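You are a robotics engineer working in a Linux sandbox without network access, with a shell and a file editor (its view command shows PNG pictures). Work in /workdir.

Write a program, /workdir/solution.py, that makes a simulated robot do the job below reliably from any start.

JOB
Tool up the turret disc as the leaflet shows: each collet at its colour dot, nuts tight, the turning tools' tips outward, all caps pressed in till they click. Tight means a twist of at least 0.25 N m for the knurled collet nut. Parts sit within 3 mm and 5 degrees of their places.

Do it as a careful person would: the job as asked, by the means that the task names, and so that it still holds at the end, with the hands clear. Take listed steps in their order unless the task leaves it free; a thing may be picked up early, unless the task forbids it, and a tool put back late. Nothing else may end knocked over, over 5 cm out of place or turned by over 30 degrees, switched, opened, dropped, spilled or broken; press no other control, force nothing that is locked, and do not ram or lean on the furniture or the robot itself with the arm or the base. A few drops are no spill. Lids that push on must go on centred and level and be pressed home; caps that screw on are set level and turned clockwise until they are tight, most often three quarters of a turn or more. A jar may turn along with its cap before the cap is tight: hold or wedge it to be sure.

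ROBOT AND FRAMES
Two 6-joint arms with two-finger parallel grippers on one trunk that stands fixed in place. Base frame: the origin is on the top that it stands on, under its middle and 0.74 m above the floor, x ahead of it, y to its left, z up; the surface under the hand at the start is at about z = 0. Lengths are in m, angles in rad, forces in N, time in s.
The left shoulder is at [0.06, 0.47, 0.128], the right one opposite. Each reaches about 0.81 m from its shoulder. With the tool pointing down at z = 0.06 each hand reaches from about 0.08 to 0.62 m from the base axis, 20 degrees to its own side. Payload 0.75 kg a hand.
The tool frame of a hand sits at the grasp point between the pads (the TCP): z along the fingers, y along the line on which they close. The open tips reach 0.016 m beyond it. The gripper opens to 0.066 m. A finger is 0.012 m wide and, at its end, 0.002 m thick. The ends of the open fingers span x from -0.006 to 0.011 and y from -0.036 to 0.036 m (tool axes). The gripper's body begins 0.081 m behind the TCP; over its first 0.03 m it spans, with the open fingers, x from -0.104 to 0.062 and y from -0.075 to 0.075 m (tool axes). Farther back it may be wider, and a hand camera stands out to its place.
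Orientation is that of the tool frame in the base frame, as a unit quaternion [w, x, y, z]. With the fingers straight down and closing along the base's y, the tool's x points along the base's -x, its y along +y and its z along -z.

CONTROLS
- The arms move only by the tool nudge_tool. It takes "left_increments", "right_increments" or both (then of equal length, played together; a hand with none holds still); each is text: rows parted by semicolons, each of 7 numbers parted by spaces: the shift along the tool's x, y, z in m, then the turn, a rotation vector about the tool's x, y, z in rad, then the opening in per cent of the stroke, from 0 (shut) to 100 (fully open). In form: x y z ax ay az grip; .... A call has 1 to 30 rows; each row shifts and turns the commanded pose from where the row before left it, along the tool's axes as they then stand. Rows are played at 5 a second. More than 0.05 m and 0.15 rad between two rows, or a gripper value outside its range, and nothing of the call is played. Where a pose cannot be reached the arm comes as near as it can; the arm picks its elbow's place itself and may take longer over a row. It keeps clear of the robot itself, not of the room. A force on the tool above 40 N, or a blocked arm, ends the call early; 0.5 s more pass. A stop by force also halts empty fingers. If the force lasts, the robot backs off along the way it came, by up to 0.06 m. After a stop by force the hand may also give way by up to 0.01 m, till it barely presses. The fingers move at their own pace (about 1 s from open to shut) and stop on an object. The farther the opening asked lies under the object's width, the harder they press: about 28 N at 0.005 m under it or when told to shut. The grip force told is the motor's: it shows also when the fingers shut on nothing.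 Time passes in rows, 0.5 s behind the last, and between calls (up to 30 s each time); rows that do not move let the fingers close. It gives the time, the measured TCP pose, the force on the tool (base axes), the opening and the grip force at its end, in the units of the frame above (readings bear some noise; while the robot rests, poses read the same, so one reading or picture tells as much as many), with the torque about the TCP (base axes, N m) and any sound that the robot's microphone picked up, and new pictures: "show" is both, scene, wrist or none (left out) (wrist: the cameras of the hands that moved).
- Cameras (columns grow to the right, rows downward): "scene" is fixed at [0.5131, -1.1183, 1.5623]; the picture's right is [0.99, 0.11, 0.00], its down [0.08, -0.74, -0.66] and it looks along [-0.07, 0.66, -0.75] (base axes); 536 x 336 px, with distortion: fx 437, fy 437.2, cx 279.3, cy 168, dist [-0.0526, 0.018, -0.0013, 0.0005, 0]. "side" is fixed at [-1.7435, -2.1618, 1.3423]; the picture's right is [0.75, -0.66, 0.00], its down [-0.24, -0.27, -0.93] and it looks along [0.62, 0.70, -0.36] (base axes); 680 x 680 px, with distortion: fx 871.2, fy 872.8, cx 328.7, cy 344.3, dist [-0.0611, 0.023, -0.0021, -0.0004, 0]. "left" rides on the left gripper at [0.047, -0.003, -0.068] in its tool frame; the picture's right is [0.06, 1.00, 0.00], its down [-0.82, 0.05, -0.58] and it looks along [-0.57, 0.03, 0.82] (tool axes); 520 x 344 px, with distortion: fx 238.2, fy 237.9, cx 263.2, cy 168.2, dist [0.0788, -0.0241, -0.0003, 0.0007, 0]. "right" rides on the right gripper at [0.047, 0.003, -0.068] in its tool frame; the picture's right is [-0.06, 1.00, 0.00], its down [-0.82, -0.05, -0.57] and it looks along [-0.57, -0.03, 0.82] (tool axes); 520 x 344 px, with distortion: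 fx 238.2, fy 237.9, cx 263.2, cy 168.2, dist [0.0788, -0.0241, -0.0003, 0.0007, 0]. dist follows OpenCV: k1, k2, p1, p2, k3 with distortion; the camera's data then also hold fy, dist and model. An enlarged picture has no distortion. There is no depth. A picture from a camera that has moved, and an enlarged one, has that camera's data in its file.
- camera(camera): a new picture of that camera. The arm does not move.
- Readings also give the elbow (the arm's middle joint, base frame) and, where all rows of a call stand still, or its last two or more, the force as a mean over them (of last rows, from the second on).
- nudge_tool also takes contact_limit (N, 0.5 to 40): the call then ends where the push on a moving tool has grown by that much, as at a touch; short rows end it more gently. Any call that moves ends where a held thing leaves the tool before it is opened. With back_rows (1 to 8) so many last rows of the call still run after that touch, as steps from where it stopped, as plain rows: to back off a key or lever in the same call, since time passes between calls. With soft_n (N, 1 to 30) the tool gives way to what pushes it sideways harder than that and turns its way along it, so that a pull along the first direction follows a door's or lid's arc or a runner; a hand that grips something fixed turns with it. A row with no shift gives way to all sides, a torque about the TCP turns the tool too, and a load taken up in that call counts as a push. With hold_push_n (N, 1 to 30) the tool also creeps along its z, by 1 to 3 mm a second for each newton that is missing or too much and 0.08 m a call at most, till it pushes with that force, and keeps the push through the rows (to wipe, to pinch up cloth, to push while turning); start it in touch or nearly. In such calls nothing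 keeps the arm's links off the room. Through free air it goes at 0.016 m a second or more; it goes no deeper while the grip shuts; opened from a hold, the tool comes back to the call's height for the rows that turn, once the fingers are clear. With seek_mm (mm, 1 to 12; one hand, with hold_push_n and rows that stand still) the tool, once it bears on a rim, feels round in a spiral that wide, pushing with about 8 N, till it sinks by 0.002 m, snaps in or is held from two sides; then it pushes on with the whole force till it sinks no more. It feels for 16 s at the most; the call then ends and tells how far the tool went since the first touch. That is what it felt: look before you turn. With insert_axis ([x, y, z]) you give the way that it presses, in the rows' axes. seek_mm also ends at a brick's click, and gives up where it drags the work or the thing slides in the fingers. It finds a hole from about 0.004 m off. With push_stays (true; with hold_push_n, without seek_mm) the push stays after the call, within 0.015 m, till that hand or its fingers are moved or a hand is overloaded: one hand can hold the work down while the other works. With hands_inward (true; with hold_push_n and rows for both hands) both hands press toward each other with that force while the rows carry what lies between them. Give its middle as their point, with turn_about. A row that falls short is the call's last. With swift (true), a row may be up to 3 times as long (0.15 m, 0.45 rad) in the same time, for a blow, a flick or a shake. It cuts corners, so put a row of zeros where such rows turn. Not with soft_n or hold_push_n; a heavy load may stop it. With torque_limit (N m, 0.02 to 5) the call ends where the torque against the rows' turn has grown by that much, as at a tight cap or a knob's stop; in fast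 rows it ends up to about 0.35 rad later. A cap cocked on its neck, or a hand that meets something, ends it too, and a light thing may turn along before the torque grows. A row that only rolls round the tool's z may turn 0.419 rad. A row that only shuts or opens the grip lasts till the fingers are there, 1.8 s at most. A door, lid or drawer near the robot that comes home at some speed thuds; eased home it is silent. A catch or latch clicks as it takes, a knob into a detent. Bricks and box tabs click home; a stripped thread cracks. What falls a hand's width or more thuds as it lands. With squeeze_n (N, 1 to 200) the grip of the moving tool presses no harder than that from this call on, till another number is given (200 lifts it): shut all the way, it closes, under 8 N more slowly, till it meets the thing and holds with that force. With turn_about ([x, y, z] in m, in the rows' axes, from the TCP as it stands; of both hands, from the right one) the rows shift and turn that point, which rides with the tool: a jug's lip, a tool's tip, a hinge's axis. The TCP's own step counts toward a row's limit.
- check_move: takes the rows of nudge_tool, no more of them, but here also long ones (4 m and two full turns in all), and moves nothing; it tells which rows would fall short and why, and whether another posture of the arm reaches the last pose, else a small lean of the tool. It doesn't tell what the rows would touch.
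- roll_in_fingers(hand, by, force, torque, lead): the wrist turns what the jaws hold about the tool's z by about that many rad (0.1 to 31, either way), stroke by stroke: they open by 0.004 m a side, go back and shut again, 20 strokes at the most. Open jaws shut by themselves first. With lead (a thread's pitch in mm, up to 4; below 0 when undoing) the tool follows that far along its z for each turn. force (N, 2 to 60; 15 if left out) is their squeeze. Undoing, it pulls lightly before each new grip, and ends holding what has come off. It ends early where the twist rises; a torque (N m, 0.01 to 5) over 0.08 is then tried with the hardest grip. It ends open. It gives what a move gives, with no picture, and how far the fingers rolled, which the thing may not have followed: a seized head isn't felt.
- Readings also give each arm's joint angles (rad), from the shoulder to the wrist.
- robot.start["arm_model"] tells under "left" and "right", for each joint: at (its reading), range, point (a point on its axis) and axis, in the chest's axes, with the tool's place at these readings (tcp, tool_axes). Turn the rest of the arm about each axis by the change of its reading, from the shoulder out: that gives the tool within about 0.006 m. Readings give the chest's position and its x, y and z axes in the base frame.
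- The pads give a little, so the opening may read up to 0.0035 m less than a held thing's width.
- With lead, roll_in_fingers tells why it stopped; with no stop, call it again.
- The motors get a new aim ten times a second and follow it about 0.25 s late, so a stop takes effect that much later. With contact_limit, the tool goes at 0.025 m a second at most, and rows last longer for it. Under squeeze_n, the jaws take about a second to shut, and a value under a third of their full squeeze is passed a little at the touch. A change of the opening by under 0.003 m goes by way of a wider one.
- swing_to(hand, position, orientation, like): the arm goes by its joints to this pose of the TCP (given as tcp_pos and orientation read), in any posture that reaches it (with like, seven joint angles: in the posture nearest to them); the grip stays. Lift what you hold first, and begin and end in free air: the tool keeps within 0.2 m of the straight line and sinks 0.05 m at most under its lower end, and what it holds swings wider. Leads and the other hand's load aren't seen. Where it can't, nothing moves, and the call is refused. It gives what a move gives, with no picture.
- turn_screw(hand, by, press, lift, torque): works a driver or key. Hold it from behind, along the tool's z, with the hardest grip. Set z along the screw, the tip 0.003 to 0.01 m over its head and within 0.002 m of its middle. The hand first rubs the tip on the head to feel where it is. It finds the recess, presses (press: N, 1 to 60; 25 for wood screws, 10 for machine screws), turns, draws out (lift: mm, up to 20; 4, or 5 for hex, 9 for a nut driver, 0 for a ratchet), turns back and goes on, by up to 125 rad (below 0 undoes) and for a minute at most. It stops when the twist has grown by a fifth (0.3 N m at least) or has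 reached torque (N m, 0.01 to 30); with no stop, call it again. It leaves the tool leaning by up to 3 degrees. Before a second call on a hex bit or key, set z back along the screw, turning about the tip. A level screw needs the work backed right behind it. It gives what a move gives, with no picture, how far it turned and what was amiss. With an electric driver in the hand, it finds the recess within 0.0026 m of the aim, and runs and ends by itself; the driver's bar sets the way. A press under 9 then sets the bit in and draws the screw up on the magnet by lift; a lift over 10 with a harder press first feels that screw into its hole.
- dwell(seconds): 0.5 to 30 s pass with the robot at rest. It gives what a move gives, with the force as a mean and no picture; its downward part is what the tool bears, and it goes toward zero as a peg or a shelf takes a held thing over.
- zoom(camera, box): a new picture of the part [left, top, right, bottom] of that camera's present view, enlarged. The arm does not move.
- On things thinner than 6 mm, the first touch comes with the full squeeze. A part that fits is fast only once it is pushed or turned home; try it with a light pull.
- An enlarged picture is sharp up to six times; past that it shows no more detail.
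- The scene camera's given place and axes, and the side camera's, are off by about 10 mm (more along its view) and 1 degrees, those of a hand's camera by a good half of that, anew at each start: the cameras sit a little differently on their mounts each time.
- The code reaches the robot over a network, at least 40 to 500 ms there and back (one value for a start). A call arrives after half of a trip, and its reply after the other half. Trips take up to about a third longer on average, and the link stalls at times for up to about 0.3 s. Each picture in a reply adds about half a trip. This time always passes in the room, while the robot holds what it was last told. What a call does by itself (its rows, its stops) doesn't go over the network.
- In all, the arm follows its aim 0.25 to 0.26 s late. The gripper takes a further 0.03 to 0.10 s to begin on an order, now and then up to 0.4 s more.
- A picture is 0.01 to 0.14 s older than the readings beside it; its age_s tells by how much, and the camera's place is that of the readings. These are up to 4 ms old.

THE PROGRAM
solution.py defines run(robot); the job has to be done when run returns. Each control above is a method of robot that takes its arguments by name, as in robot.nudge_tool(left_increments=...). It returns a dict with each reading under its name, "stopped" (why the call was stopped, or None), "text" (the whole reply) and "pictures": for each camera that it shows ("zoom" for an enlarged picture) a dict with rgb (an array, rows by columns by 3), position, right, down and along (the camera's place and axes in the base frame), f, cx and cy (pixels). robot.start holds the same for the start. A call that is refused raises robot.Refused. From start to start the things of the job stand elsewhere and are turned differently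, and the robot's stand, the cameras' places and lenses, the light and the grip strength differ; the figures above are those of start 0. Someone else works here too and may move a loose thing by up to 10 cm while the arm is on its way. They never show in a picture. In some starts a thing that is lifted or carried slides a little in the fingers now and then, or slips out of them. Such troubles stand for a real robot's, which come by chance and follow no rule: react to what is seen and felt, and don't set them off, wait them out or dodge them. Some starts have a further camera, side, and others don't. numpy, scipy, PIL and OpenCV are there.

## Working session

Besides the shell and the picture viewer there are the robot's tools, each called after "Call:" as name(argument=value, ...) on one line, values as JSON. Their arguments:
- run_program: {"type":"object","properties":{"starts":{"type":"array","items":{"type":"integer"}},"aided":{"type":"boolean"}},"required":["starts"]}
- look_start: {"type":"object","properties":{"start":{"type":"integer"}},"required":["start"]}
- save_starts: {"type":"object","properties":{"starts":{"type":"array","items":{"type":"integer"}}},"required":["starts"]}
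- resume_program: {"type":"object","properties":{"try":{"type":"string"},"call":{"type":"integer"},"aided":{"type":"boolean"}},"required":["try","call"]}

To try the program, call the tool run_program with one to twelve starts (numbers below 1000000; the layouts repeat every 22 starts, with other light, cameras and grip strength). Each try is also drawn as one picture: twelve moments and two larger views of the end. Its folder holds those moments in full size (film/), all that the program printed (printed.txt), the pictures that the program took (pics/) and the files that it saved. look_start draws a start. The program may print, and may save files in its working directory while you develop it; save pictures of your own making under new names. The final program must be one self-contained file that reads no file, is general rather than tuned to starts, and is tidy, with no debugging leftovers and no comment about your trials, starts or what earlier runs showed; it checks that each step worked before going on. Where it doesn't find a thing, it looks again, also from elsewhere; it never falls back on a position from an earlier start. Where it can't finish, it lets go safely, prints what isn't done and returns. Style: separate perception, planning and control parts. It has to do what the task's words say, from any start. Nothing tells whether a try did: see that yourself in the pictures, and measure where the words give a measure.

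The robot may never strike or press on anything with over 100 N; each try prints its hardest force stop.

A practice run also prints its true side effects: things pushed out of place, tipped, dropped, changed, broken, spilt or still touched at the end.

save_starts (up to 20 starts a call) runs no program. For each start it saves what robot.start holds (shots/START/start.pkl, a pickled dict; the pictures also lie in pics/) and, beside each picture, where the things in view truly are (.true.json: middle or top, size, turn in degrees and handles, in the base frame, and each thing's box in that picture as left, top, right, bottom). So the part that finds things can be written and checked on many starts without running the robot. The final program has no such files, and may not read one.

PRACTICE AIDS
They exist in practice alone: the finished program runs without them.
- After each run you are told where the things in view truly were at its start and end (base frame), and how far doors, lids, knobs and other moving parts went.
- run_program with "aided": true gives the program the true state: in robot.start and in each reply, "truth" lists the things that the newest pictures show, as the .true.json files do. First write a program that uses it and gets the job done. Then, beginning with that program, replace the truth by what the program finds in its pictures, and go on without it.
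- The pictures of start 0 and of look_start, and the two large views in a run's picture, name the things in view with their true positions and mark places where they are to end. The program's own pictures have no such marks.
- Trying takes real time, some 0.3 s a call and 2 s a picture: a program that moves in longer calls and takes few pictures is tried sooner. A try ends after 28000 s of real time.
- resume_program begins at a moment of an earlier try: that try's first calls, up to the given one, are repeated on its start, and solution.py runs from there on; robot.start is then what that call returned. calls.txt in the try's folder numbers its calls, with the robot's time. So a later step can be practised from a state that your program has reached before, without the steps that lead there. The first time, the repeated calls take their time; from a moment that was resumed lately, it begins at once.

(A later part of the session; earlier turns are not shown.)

Call:
run_program(starts=[130,131,132,133])

```text
start 130: the program ran to its end; ended at 181 s after 91 calls; force stops 0; side effects: none; picture: runs/015_start130/film.png
truly, at the start (base frame, m): collet holder middle [0.27, 0.581, 0.037], turned 79.0 degrees; red collet middle [0.289, -0.111, 0.038], turned -76.0 degrees; gold spot drill middle [0.348, -0.075, 0.037], turned -76.0 degrees; collet holder middle [0.448, 0.115, 0.037], turned 95.0 degrees; yellow collet middle [0.308, -0.184, 0.038], turned -76.0 degrees; black twist drill middle [0.36, -0.121, 0.042], turned -76.0 degrees; collet holder middle [0.425, 0.196, 0.037], turned 112.0 degrees; green collet middle [0.326, -0.257, 0.038], turned -76.0 degrees; silver reamer middle [0.372, -0.168, 0.041], turned -76.0 degrees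; turning holder middle [0.407, 0.553, 0.037], turned 118.0 degrees; turning holder middle [0.219, 0.74, 0.026], turned 79.0 degrees; knurled collet nut middle [0.114, -0.002, 0.013], turned -122.0 degrees; knurled collet nut middle [0.147, -0.138, 0.013], turned -170.0 degrees; knurled collet nut middle [0.003, -0.213, 0.013], turned -102.0 degrees; blue blanking cap middle [0.035, 0.304, 0.012], turned -25.0 degrees; blue blanking cap middle [0.145, 0.289, 0.012], turned -106.0 degrees
truly, at the end (base frame, m): collet holder middle [0.27, 0.581, 0.037], turned 79.0 degrees; red collet middle [0.289, -0.111, 0.038], turned -76.0 degrees; gold spot drill middle [0.348, -0.075, 0.037], turned -76.0 degrees; collet holder middle [0.448, 0.115, 0.037], turned 95.0 degrees; yellow collet middle [0.308, -0.184, 0.038], turned -76.0 degrees; black twist drill middle [0.36, -0.121, 0.042], turned -76.0 degrees; collet holder middle [0.425, 0.196, 0.037], turned 112.0 degrees; green collet middle [0.326, -0.257, 0.038], turned -76.0 degrees; silver reamer middle [0.372, -0.168, 0.041], turned -76.0 degrees; turning holder middle [0.407, 0.553, 0.037], turned 118.0 degrees; black facing tool middle [0.375, -0.216, 0.039], turned -76.0 degrees; turning holder middle [0.219, 0.74, 0.026], turned 79.0 degrees; silver threading tool middle [0.387, -0.263, 0.039], turned -76.0 degrees; knurled collet nut middle [0.114, -0.002, 0.013], turned -122.0 degrees; knurled collet nut middle [0.147, -0.138, 0.013], turned -170.0 degrees; knurled collet nut middle [0.003, -0.213, 0.013], turned -102.0 degrees
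True
[0.27386049 0.10098629 0.05880512] 21 [array([ 0.4, -0.1,  0.1, -0.6, -1. , -4.1]), array([ 0.1, -0.2, -0.2,  0.2, -1.1, -0.6])]
[-2.3  0.5  3.6] [-0.1  0.5  1.1] 7 [ 0.6 -0.3 -0.9] [-4.5  8.1 -1.8]
[-0.8 -0.6  3.3] [-3.   0.1 -4.8] 5 [-0.8 -0.3 -0.3] [ 6.2 -5.4 -0.1]
[-1.2 -0.9 -3.8] [ 0.3 -1.2 -3.8] 3 [0.1 0.1 0.2] [-5.3  4.4 -2.5]
[-1.2  1.   1.6] [-2.   5.2 -1.9] 7 [-0.3 -1.3  1.4] [-3.4  9.1 -2.7]
[ 0.5 -2.   0.7] [-3.   1.6 -1.1] 6 [0.2 0.4 1.1] [ 5.4 -6.3  0.6]
[ 0.6 -0.4 -0.9] [-0.7  1.5 -1.5] 3 [ 0.3 -0.2  0.2] [-2.2  3.7 -4.2]
[-0.1  0.4 -1.6] [-1.1  0.9 -4.4] 4 [-0.3 -0.1 -0.6] [ 3.4 -5.8  0.8]
[1.7 0.4 1.3] [-2.   1.  -0.4] 7 [-0.1  0.1  0.9] [ 7.1 -7.5  2.1]
40 39.9 0.1 177.0
20 20.099999999999998 0.0 178.4
0 0.0 26.0 179.8
30 30.0 0.0 181.3

start 131: the program ran to its end; ended at 152 s after 86 calls; force stops 0; side effects: none; picture: runs/015_start131/film.png
truly, at the start (base frame, m): collet holder middle [0.34, 0.514, 0.037], turned 169.0 degrees; red collet middle [0.445, -0.144, 0.038], turned -123.0 degrees; gold spot drill middle [0.512, -0.162, 0.037], turned -123.0 degrees; collet holder middle [0.281, 0.22, 0.037], turned 94.0 degrees; yellow collet middle [0.404, -0.207, 0.038], turned -123.0 degrees; black twist drill middle [0.486, -0.202, 0.042], turned -123.0 degrees; collet holder middle [0.161, 0.226, 0.037], turned -24.0 degrees; green collet middle [0.364, -0.27, 0.038], turned -123.0 degrees; silver reamer middle [0.46, -0.243, 0.041], turned -123.0 degrees; turning holder middle [0.597, 0.369, 0.037], turned 83.0 degrees; black facing tool middle [0.427, -0.278, 0.039], turned -123.0 degrees; turning holder middle [0.523, 0.132, 0.037], turned 107.0 degrees; silver threading tool middle [0.401, -0.319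, 0.039], turned -123.0 degrees; knurled collet nut middle [0.209, -0.108, 0.013], turned 65.0 degrees; knurled collet nut middle [0.237, -0.204, 0.013], turned 18.0 degrees; knurled collet nut middle [0.127, -0.183, 0.013], turned -158.0 degrees
truly, at the end (base frame, m): collet holder middle [0.34, 0.514, 0.037], turned 169.0 degrees; red collet middle [0.445, -0.144, 0.038], turned -123.0 degrees; gold spot drill middle [0.512, -0.162, 0.037], turned -123.0 degrees; collet holder middle [0.281, 0.22, 0.037], turned 94.0 degrees; yellow collet middle [0.404, -0.207, 0.038], turned -123.0 degrees; black twist drill middle [0.486, -0.202, 0.042], turned -123.0 degrees; collet holder middle [0.161, 0.226, 0.037], turned -24.0 degrees; green collet middle [0.364, -0.27, 0.038], turned -123.0 degrees; silver reamer middle [0.46, -0.243, 0.041], turned -123.0 degrees; turning holder middle [0.597, 0.369, 0.037], turned 83.0 degrees; black facing tool middle [0.427, -0.278, 0.039], turned -123.0 degrees; turning holder middle [0.523, 0.132, 0.037], turned 107.0 degrees; silver threading tool middle [0.401, -0.319, 0.039], turned -123.0 degrees; knurled collet nut middle [0.209, -0.108, 0.013], turned 65.0 degrees; knurled collet nut middle [0.237, -0.204, 0.013], turned 18.0 degrees; knurled collet nut middle [0.127, -0.183, 0.013], turned -158.0 degrees
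True
[0.3667985  0.05342829 0.05849149] 20 [array([-0.4,  0.8, -0.3,  2.3,  2.1, -0. ]), array([ 1.5,  0.5, -0.4, -2.4, -0.6,  3.7])]
[0.1 0.5 4.2] [ 1.3 -1.4  2.7] 3 [-0.2  0.3 -0.7] [-4.5  8.  -3.3]
[-0.9  2.1  5.6] [-3.4  2.8 -7.1] 7 [-1.   1.2  0.5] [ 9.  -7.   1.4]
[-1.5 -1.8 -2.9] [-0.8 -1.2 -3.7] 4 [-0.3 -0.6 -1.4] [-5.2  5.7 -1.6]
[-1.2 -0.6  0.3] [ 0.1  3.8 -3.3] 7 [-0.3  0.6 -1.5] [-3.7  8.6 -3.5]
[ 1.2  0.4 -0.2] [-1.8  1.5 -1.6] 3 [-0.2 -0.2 -1.4] [-5.6  6.6 -3.3]
[-1.8  1.8 -4.2] [-0.6  1.2 -2.5] 6 [ 0.1  0.2 -1.4] [ 3. -5.  2.]
[1.2 1.2 1.2] [-1.2  2.9 -5.5] 1 [-0.   0.4 -0.8] [ 0.2 -1.1  2.8]
[ 4.3 -1.   5.6] [-2.3 -0.7 -2.8] 6 [ 0.6 -0.5  1. ] [ 7.1 -7.4  0.3]
40 40.0 0.1 148.9
20 20.0 0.0 149.9
0 0.0 25.8 150.9
30 30.0 0.1 152.1

start 132: the program ran to its end; ended at 156 s after 90 calls; force stops 0; side effects: none; picture: runs/015_start132/film.png
truly, at the start (base frame, m): collet holder middle [0.351, 0.59, 0.037], turned -6.0 degrees; red collet middle [0.386, -0.119, 0.038], turned -90.0 degrees; gold spot drill middle [0.452, -0.098, 0.037], turned -90.0 degrees; collet holder middle [0.215, 0.288, 0.023], turned 144.0 degrees; yellow collet middle [0.386, -0.194, 0.038], turned -90.0 degrees; black twist drill middle [0.452, -0.146, 0.042], turned -90.0 degrees; collet holder middle [0.226, 0.214, 0.037], turned -161.0 degrees; green collet middle [0.386, -0.269, 0.038], turned -90.0 degrees; silver reamer middle [0.452, -0.194, 0.041], turned -90.0 degrees; turning holder middle [0.626, 0.483, 0.037], turned 120.0 degrees; black facing tool middle [0.443, -0.242, 0.039], turned -90.0 degrees; turning holder middle [0.532, 0.228, 0.037], turned -162.0 degrees; silver threading tool middle [0.444, -0.29, 0.039], turned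 -90.0 degrees; knurled collet nut middle [0.208, 0.031, 0.013], turned -90.0 degrees; knurled collet nut middle [0.293, -0.125, 0.013], turned 59.0 degrees; knurled collet nut middle [0.248, -0.215, 0.013], turned 95.0 degrees
truly, at the end (base frame, m): collet holder middle [0.351, 0.59, 0.037], turned -6.0 degrees; red collet middle [0.386, -0.119, 0.038], turned -90.0 degrees; gold spot drill middle [0.452, -0.098, 0.037], turned -90.0 degrees; collet holder middle [0.215, 0.288, 0.023], turned 144.0 degrees; yellow collet middle [0.386, -0.194, 0.038], turned -90.0 degrees; black twist drill middle [0.452, -0.146, 0.042], turned -90.0 degrees; collet holder middle [0.226, 0.214, 0.037], turned -161.0 degrees; green collet middle [0.386, -0.269, 0.038], turned -90.0 degrees; silver reamer middle [0.452, -0.194, 0.041], turned -90.0 degrees; turning holder middle [0.626, 0.483, 0.037], turned 120.0 degrees; black facing tool middle [0.443, -0.242, 0.039], turned -90.0 degrees; turning holder middle [0.532, 0.228, 0.037], turned -162.0 degrees; silver threading tool middle [0.444, -0.29, 0.039], turned -90.0 degrees; knurled collet nut middle [0.208, 0.031, 0.013], turned -90.0 degrees; knurled collet nut middle [0.293, -0.125, 0.013], turned 59.0 degrees; knurled collet nut middle [0.248, -0.215, 0.013], turned 95.0 degrees
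True
[0.37652166 0.09990132 0.05848014] 21 [array([ 0.9,  0.1, -0.1, -2. , -1.2, -1. ]), array([ 0.3,  0.2,  0. , -0.4, -2.4, -0.2])]
[-2.8 -0.9  3.1] [-0.8  1.7  0.4] 7 [-0.6 -1.2  0.5] [ 0.2 -0.5 -4.9]
[ 0.6  2.1 -1.4] [-0.6  0.8 -4.8] 7 [-1.4  0.9 -2.4] [-7.7  5.4 -2.1]
[-2.9 -0.7 -2.6] [-1.9 -0.  -4.8] 1 [0.4 0.1 1. ] [ 0.6 -1.   2.6]
[ 3.1 -0.9  5.2] [-0.5  3.3 -3.5] 5 [-0.5  0.3  0.1] [-3.2  9.6 -2.1]
[ 1.6  0.2 -0.5] [-0.6  2.  -3. ] 7 [ 0.8 -1.1  1.6] [ 2.1 -2.  -3.8]
[ 0.5 -2.5 -2.9] [ 1.3 -0.5  0. ] 7 [-0.6  0.  -1.1] [ 2.6 -5.7  2.8]
[ 0.7 -0.4  1.6] [-1.2  1.  -1.9] 4 [-0.2 -0.7  0.6] [-4.5  5.9 -3. ]
[1.1 0.1 0.6] [-2.3  0.6 -3.7] 4 [ 0.   0.5 -0.3] [-6.4  6.7 -2.6]
40 39.9 0.0 152.4
20 20.099999999999998 0.0 153.4
0 0.0 25.5 154.4
30 30.0 0.1 155.6

start 133: the program ran to its end; ended at 150 s after 81 calls; force stops 0; side effects: none; picture: runs/015_start133/film.png
truly, at the start (base frame, m): collet holder middle [0.293, 0.531, 0.037], turned 135.0 degrees; red collet middle [0.31, -0.167, 0.038], turned -73.0 degrees; gold spot drill middle [0.366, -0.128, 0.037], turned -73.0 degrees; collet holder middle [0.092, 0.189, 0.037], turned -68.0 degrees; yellow collet middle [0.332, -0.239, 0.038], turned -73.0 degrees; black twist drill middle [0.381, -0.174, 0.042], turned -73.0 degrees; collet holder middle [0.498, 0.437, 0.037], turned 160.0 degrees; green collet middle [0.354, -0.311, 0.038], turned -73.0 degrees; silver reamer middle [0.395, -0.219, 0.041], turned -73.0 degrees; turning holder middle [0.451, 0.201, 0.037], turned -72.0 degrees; black facing tool middle [0.401, -0.268, 0.039], turned -73.0 degrees; turning holder middle [0.184, 0.2, 0.037], turned 93.0 degrees; silver threading tool middle [0.416, -0.314, 0.039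], turned -73.0 degrees; knurled collet nut middle [0.091, -0.08, 0.013], turned 152.0 degrees; knurled collet nut middle [0.037, -0.201, 0.013], turned 91.0 degrees; knurled collet nut middle [0.128, -0.256, 0.013], turned -170.0 degrees
truly, at the end (base frame, m): collet holder middle [0.293, 0.531, 0.037], turned 135.0 degrees; red collet middle [0.31, -0.167, 0.038], turned -73.0 degrees; gold spot drill middle [0.366, -0.128, 0.037], turned -73.0 degrees; collet holder middle [0.092, 0.189, 0.037], turned -68.0 degrees; yellow collet middle [0.332, -0.239, 0.038], turned -73.0 degrees; black twist drill middle [0.381, -0.174, 0.042], turned -73.0 degrees; collet holder middle [0.498, 0.437, 0.037], turned 160.0 degrees; green collet middle [0.354, -0.311, 0.038], turned -73.0 degrees; silver reamer middle [0.395, -0.219, 0.041], turned -73.0 degrees; turning holder middle [0.451, 0.201, 0.037], turned -72.0 degrees; black facing tool middle [0.401, -0.268, 0.039], turned -73.0 degrees; turning holder middle [0.184, 0.2, 0.037], turned 93.0 degrees; silver threading tool middle [0.416, -0.314, 0.039], turned -73.0 degrees; knurled collet nut middle [0.091, -0.08, 0.013], turned 152.0 degrees; knurled collet nut middle [0.037, -0.201, 0.013], turned 91.0 degrees; knurled collet nut middle [0.128, -0.256, 0.013], turned -170.0 degrees
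True
[0.26749704 0.05007075 0.05877159] 21 [array([ 0.7, -0. , -0.1, -0.9,  1.8,  1.5]), array([ 1. ,  0.3, -0.4, -1.7, -0.1, -0.5])]
[-1.2  0.1  5.9] [-1.7  3.   0.7] 4 [ 0.3 -0.5  0.2] [ 4.8 -8.2  0.2]
[-0.4 -0.2  2.3] [-2.7  0.3 -4.1] 3 [-0.  -0.4  1.4] [ 4.9 -3.5 -2.7]
[ 0.   0.6 -0.7] [-0.7  0.5 -1.2] 4 [-0.5  0.1  0. ] [-5.2  5.1 -2.7]
[0.6 1.4 2. ] [ 0.2  2.9 -1.7] 7 [ 0.4  1.9 -0.4] [ 2.  -8.2  0.3]
[1.4 0.4 1.9] [-0.8  0.5 -1.6] 3 [ 0.4 -0.4 -0.4] [-6.   8.  -3.2]
[-0.9  0.  -1.1] [-0.1  1.4 -1. ] 3 [ 0.6 -0.2  0.8] [-2.3  4.  -4. ]
[-0.5  0.6  0.3] [-1.3  1.7 -3. ] 1 [-0.5 -0.1  1.1] [ 3.3 -5.5  1.6]
[ 1.5 -1.4  3.4] [-1.7  1.2 -0.9] 7 [0.1 0.1 1.6] [ 7.1 -7.7  1.6]
40 39.9 0.0 146.3
20 20.099999999999998 0.0 147.3
0 0.0 23.0 148.3
30 30.0 0.0 149.5
```

```bash
cd /workdir && ls && wc -l src/*.py
```

```text
__pycache__
pics
runs
shots
solution.py
src
start0
tmp
  275 src/a_geometry.py
  113 src/b_kinematics.py
  184 src/c_view.py
  187 src/d_catalogue.py
   45 src/e_fitting.py
   55 src/f_calibration.py
   66 src/g_world.py
  127 src/h_search.py
   53 src/i_survey.py
   85 src/k_clearance.py
  120 src/l_grasps.py
  122 src/p_arm.py
 1432 total
```

```bash
cd /workdir && cat src/a_geometry.py src/b_kinematics.py
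```

```text
import copy
import itertools
import math
from functools import cached_property, lru_cache

import cv2
import numpy as np
from scipy.spatial import ConvexHull
from scipy.spatial.transform import Rotation

MM = 0.001
DEG = math.pi / 180
X_AXIS, Y_AXIS, UP = np.eye(3)
POINTING_DOWN = np.diag([-1.0, 1, -1, 1])


# =============================================================================
# Geometry
# =============================================================================

def unit(v):
    v = np.asarray(v, float)
    return v / np.maximum(np.linalg.norm(v, axis=-1, keepdims=True), 1e-12)


def rot(vector):
    """Rotation matrix of a rotation vector."""
    return cv2.Rodrigues(np.asarray(vector, float))[0]


def rotvec(matrix):
    return Rotation.from_matrix(matrix).as_rotvec()


def pose(position=(0, 0, 0), axes=np.eye(3)):
    frame = np.eye(4)
    frame[:3, :3] = axes
    frame[:3, 3] = position
    return frame


def shift(x=0.0, y=0.0, z=0.0):
    return pose((x, y, z))


def turn(axis, angle):
    return pose(axes=rot(np.asarray(axis, float) * angle))


def twist(values):
    """Pose from a shift and a rotation vector."""
    return pose(values[:3], rot(values[3:6]))


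def untwist(frame):
    return np.concatenate([frame[:3, 3], rotvec(frame[:3, :3])])


def inverse(frame):
    return pose(-frame[:3, :3].T @ frame[:3, 3], frame[:3, :3].T)


def adjoint(frame):
    """Takes a small twist given in the frame to the same motion given in its parent."""
    axes = frame[:3, :3]
    return np.block([[axes, np.cross(frame[:3, 3], axes, axisb=0, axisc=0)], [np.zeros((3, 3)), axes]])


def apply(frame, points):
    return np.asarray(points) @ frame[:3, :3].T + frame[:3, 3]


def angle_between(a, b):
    return math.acos(np.clip(unit(a) @ unit(b), -1, 1))


def wrap(angle, period=2 * math.pi):
    return (angle + period / 2) % period - period / 2


def ramp(value, start, end):
    """0 up to start, then growing with the square to 1 at end."""
    return np.maximum((value - start) / (end - start), 0) ** 2


def blend(a, b, share):
    """The pose that lies a share of the way along the straight line from a to b."""
    return a @ twist(untwist(inverse(a) @ b) * share)


def swing(a, b):
    """Smallest rotation that takes direction a to direction b."""
    axis = np.cross(unit(a), unit(b))
    if np.linalg.norm(axis) < 1e-9:
        axis = np.cross(a, X_AXIS if abs(unit(a)[0]) < 0.9 else Y_AXIS)
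    return rot(unit(axis) * angle_between(a, b))


def heading(frame):
    return math.atan2(frame[1, 0], frame[0, 0])


def rectangle(half_x, half_y, corner=0.0):
    """Anticlockwise outline, with its corners cut off if asked."""
    x, y, c = half_x, half_y, corner
    if not corner:
        return np.array([(x, y), (-x, y), (-x, -y), (x, -y)])
    return np.array([(x, y - c), (x - c, y), (c - x, y), (-x, y - c),
                     (-x, c - y), (c - x, -y), (x - c, -y), (x, c - y)])


def regular(sides, apothem):
    angles = (np.arange(sides) + 0.5) * 2 * math.pi / sides
    return np.column_stack([np.cos(angles), np.sin(angles)]) * apothem / math.cos(math.pi / sides)


class Solid:
    """A convex piece of a body: its faces' planes, and points along its edges."""

    def __init__(self, corners, colour, spacing):
        hull = ConvexHull(corners)
        planes = np.unique(np.round(hull.equations, 6), axis=0)
        self.normals, self.offsets = planes[:, :3], -planes[:, 3]
        self.corners = corners[hull.vertices]
        self.colour = colour
        skin = [self.corners]
        for face, (ends, beside) in enumerate(zip(hull.simplices, hull.neighbors)):
            for k, other in enumerate(beside):
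                if other > face and hull.equations[face, :3] @ hull.equations[other, :3] < 0.999:
                    a, b = corners[np.delete(ends, k)]
                    skin.append(np.linspace(a, b, int(np.linalg.norm(b - a) / spacing) + 2)[1:-1])
        self.skin = np.vstack(skin)


class Shape:
    """A body as convex solids plus points along the edges that a camera can see.

    The builders take millimetres; everything stored is in metres.
    """

    def __init__(self, spacing=2.0):
        self.spacing = spacing
        self.edges = np.zeros((0, 13))   # point, tangent, the two faces' normals, weight
        self.cones = []                  # round faces, whose outline depends on the view
        self.solids = []
        self.colour = "steel"

    def in_colour(self, colour):
        """Set the colour of the solids that are added next."""
        self.colour = colour
        return self

    def _add(self, points, tangents, normal_a, normal_b, weight):
        columns = np.broadcast_arrays(points * MM, tangents, normal_a, normal_b)
        rows = np.hstack(columns + (np.full((len(points), 1), weight),))
        self.edges = np.vstack([self.edges, rows])

    def line(self, start, end, normal_a, normal_b, weight=1.0):
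        start, end = np.asarray(start, float), np.asarray(end, float)
        count = max(1, round(np.linalg.norm(end - start) / self.spacing))
        steps = (np.arange(count)[:, None] + 0.5) / count
        self._add(start + steps * (end - start), unit(end - start), unit(normal_a), unit(normal_b), weight)
        return self

    def outline(self, corners, z, weight=1.0):
        """A polygon drawn on, or cut into, an upward face."""
        for a, b in zip(corners, np.roll(corners, -1, axis=0)):
            self.line((*a, z), (*b, z), UP, UP, weight)
        return self

    def circle(self, radius, z, centre=(0, 0), faces=((0, 1), (0, 1)), weight=1.0):
        """A ring edge; faces gives the (radial, axial) normals on its two sides."""
        count = max(16, round(2 * math.pi * radius / self.spacing))
        angles = np.arange(count) * 2 * math.pi / count
        radial = np.column_stack([np.cos(angles), np.sin(angles), np.zeros(count)])
        normals = [unit(radial * out + UP * up) for out, up in faces]
        self._add(radial * radius + (*centre, z), np.cross(UP, radial), *normals, weight)
        return self

    def solid(self, corners):
        self.solids.append(Solid(np.asarray(corners, float) * MM, self.colour, 1.5 * self.spacing * MM))
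        return self

    def box(self, xs, ys, zs):
        return self.solid(list(itertools.product(xs, ys, zs)))

    def prism(self, corners, bottom, top, weight=1.0, foot=1.0):
        corners = np.asarray(corners, float)
        following = np.roll(corners, -1, axis=0)
        sides = unit(np.cross(np.pad(following - corners, ((0, 0), (0, 1))), UP))
        for i, (a, b) in enumerate(zip(corners, following)):
            self.line((*a, top), (*b, top), UP, sides[i], weight)
            if foot:
                self.line((*a, bottom), (*b, bottom), -UP, sides[i], weight * foot)
            self.line((*a, bottom), (*a, top), sides[i - 1], sides[i], weight)
        return self.solid([(*c, z) for c in corners for z in (bottom, top)])

    def lathe(self, profile, centre=(0, 0), weight=1.0):
        """A convex turned body; profile lists (radius, z) from the bottom up."""
        profile = np.asarray(profile, float)
        steps = np.diff(profile, axis=0)
        normals = np.vstack([(0, -1), unit(steps[:, ::-1] * (1, -1)), (0, 1)])
        for i, (radius, z) in enumerate(profile):
            self.circle(radius, z, centre, normals[i:i + 2], weight)
        for a, b, normal in zip(profile, profile[1:], normals[1:]):
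            count = round(np.linalg.norm(b - a) / self.spacing)
            if count:
                along = a + (np.arange(count)[:, None] + 0.5) / count * (b - a)
                self.cones.append((along * MM, normal, np.array([*centre, 0]) * MM, weight))
        ring = regular(16, 0.99)
        return self.solid([(*(c * radius + centre), z) for radius, z in profile for c in ring])

    @cached_property
    def corners(self):
        return np.vstack([solid.corners for solid in self.solids])

    @cached_property
    def skin(self):
        return np.vstack([solid.skin for solid in self.solids])

    @cached_property
    def bounds(self):
        return np.array([self.corners.min(axis=0), self.corners.max(axis=0)])

    @cached_property
    def middle(self):
        return self.bounds.mean(axis=0)

    @cached_property
    def radius(self):
        return np.linalg.norm(self.corners - self.middle, axis=1).max()

    def hides(self, points, eye, margin=0.0):
        """Whether the body, grown by margin, lies between the eye and each point."""
        rays = eye - points
        lengths = np.linalg.norm(rays, axis=1)
        rays = rays / lengths[:, None]
        hidden = np.zeros(len(points), bool)
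        for solid in self.solids:
            slope = solid.normals @ rays.T
            slope[np.abs(slope) < 1e-9] = 1e-9
            reach = (solid.offsets[:, None] + margin - solid.normals @ points.T) / slope
            enter = np.where(slope < 0, reach, 0).max(axis=0, initial=0)
            leave = np.where(slope > 0, reach, lengths).min(axis=0)
            leave = np.minimum(leave, lengths)
            hidden |= leave - enter > 1.5 * MM
        return hidden

    @cached_property
    def planes(self):
        """All solids' planes, padded to the same number for each."""
        most = max(len(solid.offsets) for solid in self.solids)
        return np.array([np.resize(np.column_stack([solid.normals, solid.offsets]), (most, 4)) for solid in self.solids])

    def distance_to(self, points):
        """About how far each point is from the body; negative inside."""
        return (self.planes[..., :3] @ points.T - self.planes[..., 3:]).max(axis=1).min(axis=0)

    def seen_from(self, eye):
        """Points, tangents and weights of the edges that are visible from the eye."""
        sight = unit(eye - self.edges[:, :3])
        facing = np.maximum((sight * self.edges[:, 6:9]).sum(1), (sight * self.edges[:, 9:12]).sum(1))
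        rows = [self.edges[facing > 0.03][:, [0, 1, 2, 3, 4, 5, 12]]]
        for along, (out, up), centre, weight in self.cones:
            x, y, z = eye - centre
            radius, height = along[0]
            cosine = (out * radius - up * (z - height)) / (out * math.hypot(x, y) + 1e-12)
            if abs(cosine) < 1:
                for angle in math.atan2(y, x) + np.array([1, -1]) * math.acos(cosine):
                    radial = np.array([math.cos(angle), math.sin(angle), 0])
                    points = centre + along[:, :1] * radial + along[:, 1:] * UP
                    rows.append(np.hstack([points, np.tile([*(out * UP - up * radial), weight], (len(points), 1))]))
        rows = np.vstack(rows)
        rows = rows[~self.hides(rows[:, :3], eye)]
        return rows[:, :3], rows[:, 3:6], rows[:, 6]
# =============================================================================
# Geometry: the arms
# =============================================================================

class Chain:
    """One arm's kinematics, and the calibration that turns readings into true poses."""

    # Joint offsets, joint sag per N m, then the camera's shift and turn on its mount.
    ERROR_SPREAD = np.array([1 * DEG, 0.5 * DEG, 0.5 * DEG, 3 * DEG, 2 * DEG, 3 * DEG]
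                            + [0.001 * DEG, 0.05 * DEG, 0.1 * DEG, 0.3 * DEG, 0.3 * DEG, 0.3 * DEG]
                            + [4 * MM, 4 * MM, 8 * MM, 0.5 * DEG, 0.5 * DEG, 0.5 * DEG])

    def __init__(self, start, side):
        model = start["arm_model"][side]
        joints = [0, 1, 3, 4, 5, 6]
        points = np.array(model["point"])[joints] + start["chest position"]
        mirror = math.copysign(1, model["axis"][0][2])
        self.side = side
        self.signs = np.array([mirror, 1, 1, mirror, 1, mirror])
        self.limits = np.sort(np.array(model["range"])[joints] * self.signs[:, None], axis=1)
        self.shoulder = points[1]
        self.upper = np.linalg.norm(points[2] - points[1])
        self.fore = np.linalg.norm(points[4] - points[2])
        self.hand = np.linalg.norm(np.add(model["tcp"], start["chest position"]) - points[4])
        elbow = points[2] - points[1]
        outward = rot(UP * mirror * model["at"][0]) @ X_AXIS
        self.crank = math.atan2(elbow @ outward, elbow[2]) - model["at"][1]
        self.mount = inverse(self.read_tool(start)) @ View(start["pictures"][side]).frame
        self.errors = np.zeros(len(self.ERROR_SPREAD))
        self.calibrated = False
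        self.camera_gains = np.ones(3, np.float32)

    def read_tool(self, reply):
        w, x, y, z = reply[self.side + "_orientation"]
        return pose(reply[self.side + "_tcp_pos"], Rotation.from_quat([x, y, z, w]).as_matrix())

    def read_joints(self, reply):
        return np.delete(reply[self.side + "_joint angles"], 2) * self.signs

    def links(self, q):
        """A point on each joint's axis, the axes, and the tool's pose."""
        yawed = rot(UP * q[0])
        elbow = self.shoulder + yawed @ rot(Y_AXIS * (q[1] + self.crank))[:, 2] * self.upper
        fore = yawed @ rot(Y_AXIS * (q[1] + q[2]))
        wrist = elbow + fore[:, 2] * self.fore
        rolled = fore @ rot(UP * q[3])
        tool = rolled @ rot(Y_AXIS * q[4]) @ rot(UP * q[5])
        points = np.array([self.shoulder, self.shoulder, elbow, wrist, wrist, wrist])
        axes = np.array([UP, yawed[:, 1], yawed[:, 1], fore[:, 2], rolled[:, 1], tool[:, 2]])
        return points, axes, pose(wrist + tool[:, 2] * self.hand, tool)

    def stretch(self, tools):
        """How far the wrist is from the shoulder, as a share of the straight arm."""
        wrists = tools[..., :3, 3] - tools[..., :3, 2] * self.hand - self.shoulder
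        return np.linalg.norm(wrists, axis=-1) / (self.upper + self.fore)

    def joints_for(self, tools):
        """Joint angles for one or many poses, elbow up and wrist unflipped; the nearest if out of reach."""
        x, y, z = np.moveaxis(tools[..., :3, 3] - tools[..., :3, 2] * self.hand - self.shoulder, -1, 0)
        span = np.clip(self.stretch(tools), 0.02, 1 - 1e-6) * (self.upper + self.fore)
        slope = np.arctan2(np.hypot(x, y), z)
        upper = slope - np.arccos((span ** 2 + self.upper ** 2 - self.fore ** 2) / (2 * span * self.upper))
        fore = slope + np.arccos((span ** 2 + self.fore ** 2 - self.upper ** 2) / (2 * span * self.fore))
        yaw = np.arctan2(y, x)
        across = np.stack([-np.sin(yaw), np.cos(yaw), 0 * yaw], axis=-1)
        along = np.stack([np.cos(yaw) * np.sin(fore), np.sin(yaw) * np.sin(fore), np.cos(fore)], axis=-1)
        wrist = np.stack([np.cross(across, along), across, along], axis=-2) @ tools[..., :3, :3]
        return np.stack([yaw, upper - self.crank, fore - upper + self.crank,
                         np.arctan2(wrist[..., 1, 2], wrist[..., 0, 2]), np.arccos(np.clip(wrist[..., 2, 2], -1, 1)),
                         np.arctan2(wrist[..., 2, 1], -wrist[..., 2, 0])], axis=-1)

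    def strain(self, tools):
        """How awkward each pose is for the arm; infinite where it should not go."""
        q, stretch = self.joints_for(tools), self.stretch(tools)
        inside = ((q > self.limits[:, 0] + 0.12) & (q < self.limits[:, 1] - 0.12)).all(axis=-1)
        possible = inside & (stretch < 0.98) & (q[..., 4] > 14 * DEG) & (np.abs(q[..., 0]) < 2.2)
        cost = (ramp(stretch, 0.91, 0.98) * 2 + ramp(q[..., 4], 40 * DEG, 14 * DEG) * 2
                + ramp(np.abs(q[..., 3]), 0.8, 2.9) * 2 + ramp(np.abs(q[..., 5]), 0.5, 2.9) * 0.6)
        return np.where(possible, cost, np.inf)

    def correction(self, q, errors):
        """The motion, in the base frame, from the pose that is read to the true one."""
        points, axes, tool = self.links(q)
        shoulder, elbow, wrist = points[1:4]
        centres = np.array([shoulder, 0.4 * shoulder + 0.6 * elbow, 0.65 * elbow + 0.35 * wrist,
                            0.15 * elbow + 0.85 * wrist, 0.75 * wrist + 0.25 * tool[:3, 3],
                            apply(tool, (-0.01, 0, -0.09))])
        weights = np.array([0, 7.7, 3.1, 4.0, 2.0, 6.4])
        carried = np.cumsum(weights[::-1])[::-1, None]
        moments = np.cumsum((centres * weights[:, None])[::-1], axis=0)[::-1] - points * carried
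        torques = moments[:, 0] * axes[:, 1] - moments[:, 1] * axes[:, 0]
        motion = np.eye(4)
        for point, axis, angle in zip(points, axes, errors[:6] + errors[6:12] * torques):
            turned = rot(axis * angle)
            motion = motion @ pose(point - turned @ point, turned)
        return motion

    def true_tool(self, read, q):
        return self.correction(q, self.errors) @ read

    def true_mount(self, errors=None):
        return self.mount @ twist((self.errors if errors is None else errors)[12:])

    def true_camera(self, read, q, errors=None):
        errors = self.errors if errors is None else errors
        return self.correction(q, errors) @ read @ twist(errors[12:])

    def reading_for(self, true):
        """The pose that must be read for the tool to be truly at the given one."""
        read = true
        for _ in range(3):
            read = inverse(self.correction(self.joints_for(read), self.errors)) @ true
        return read
```

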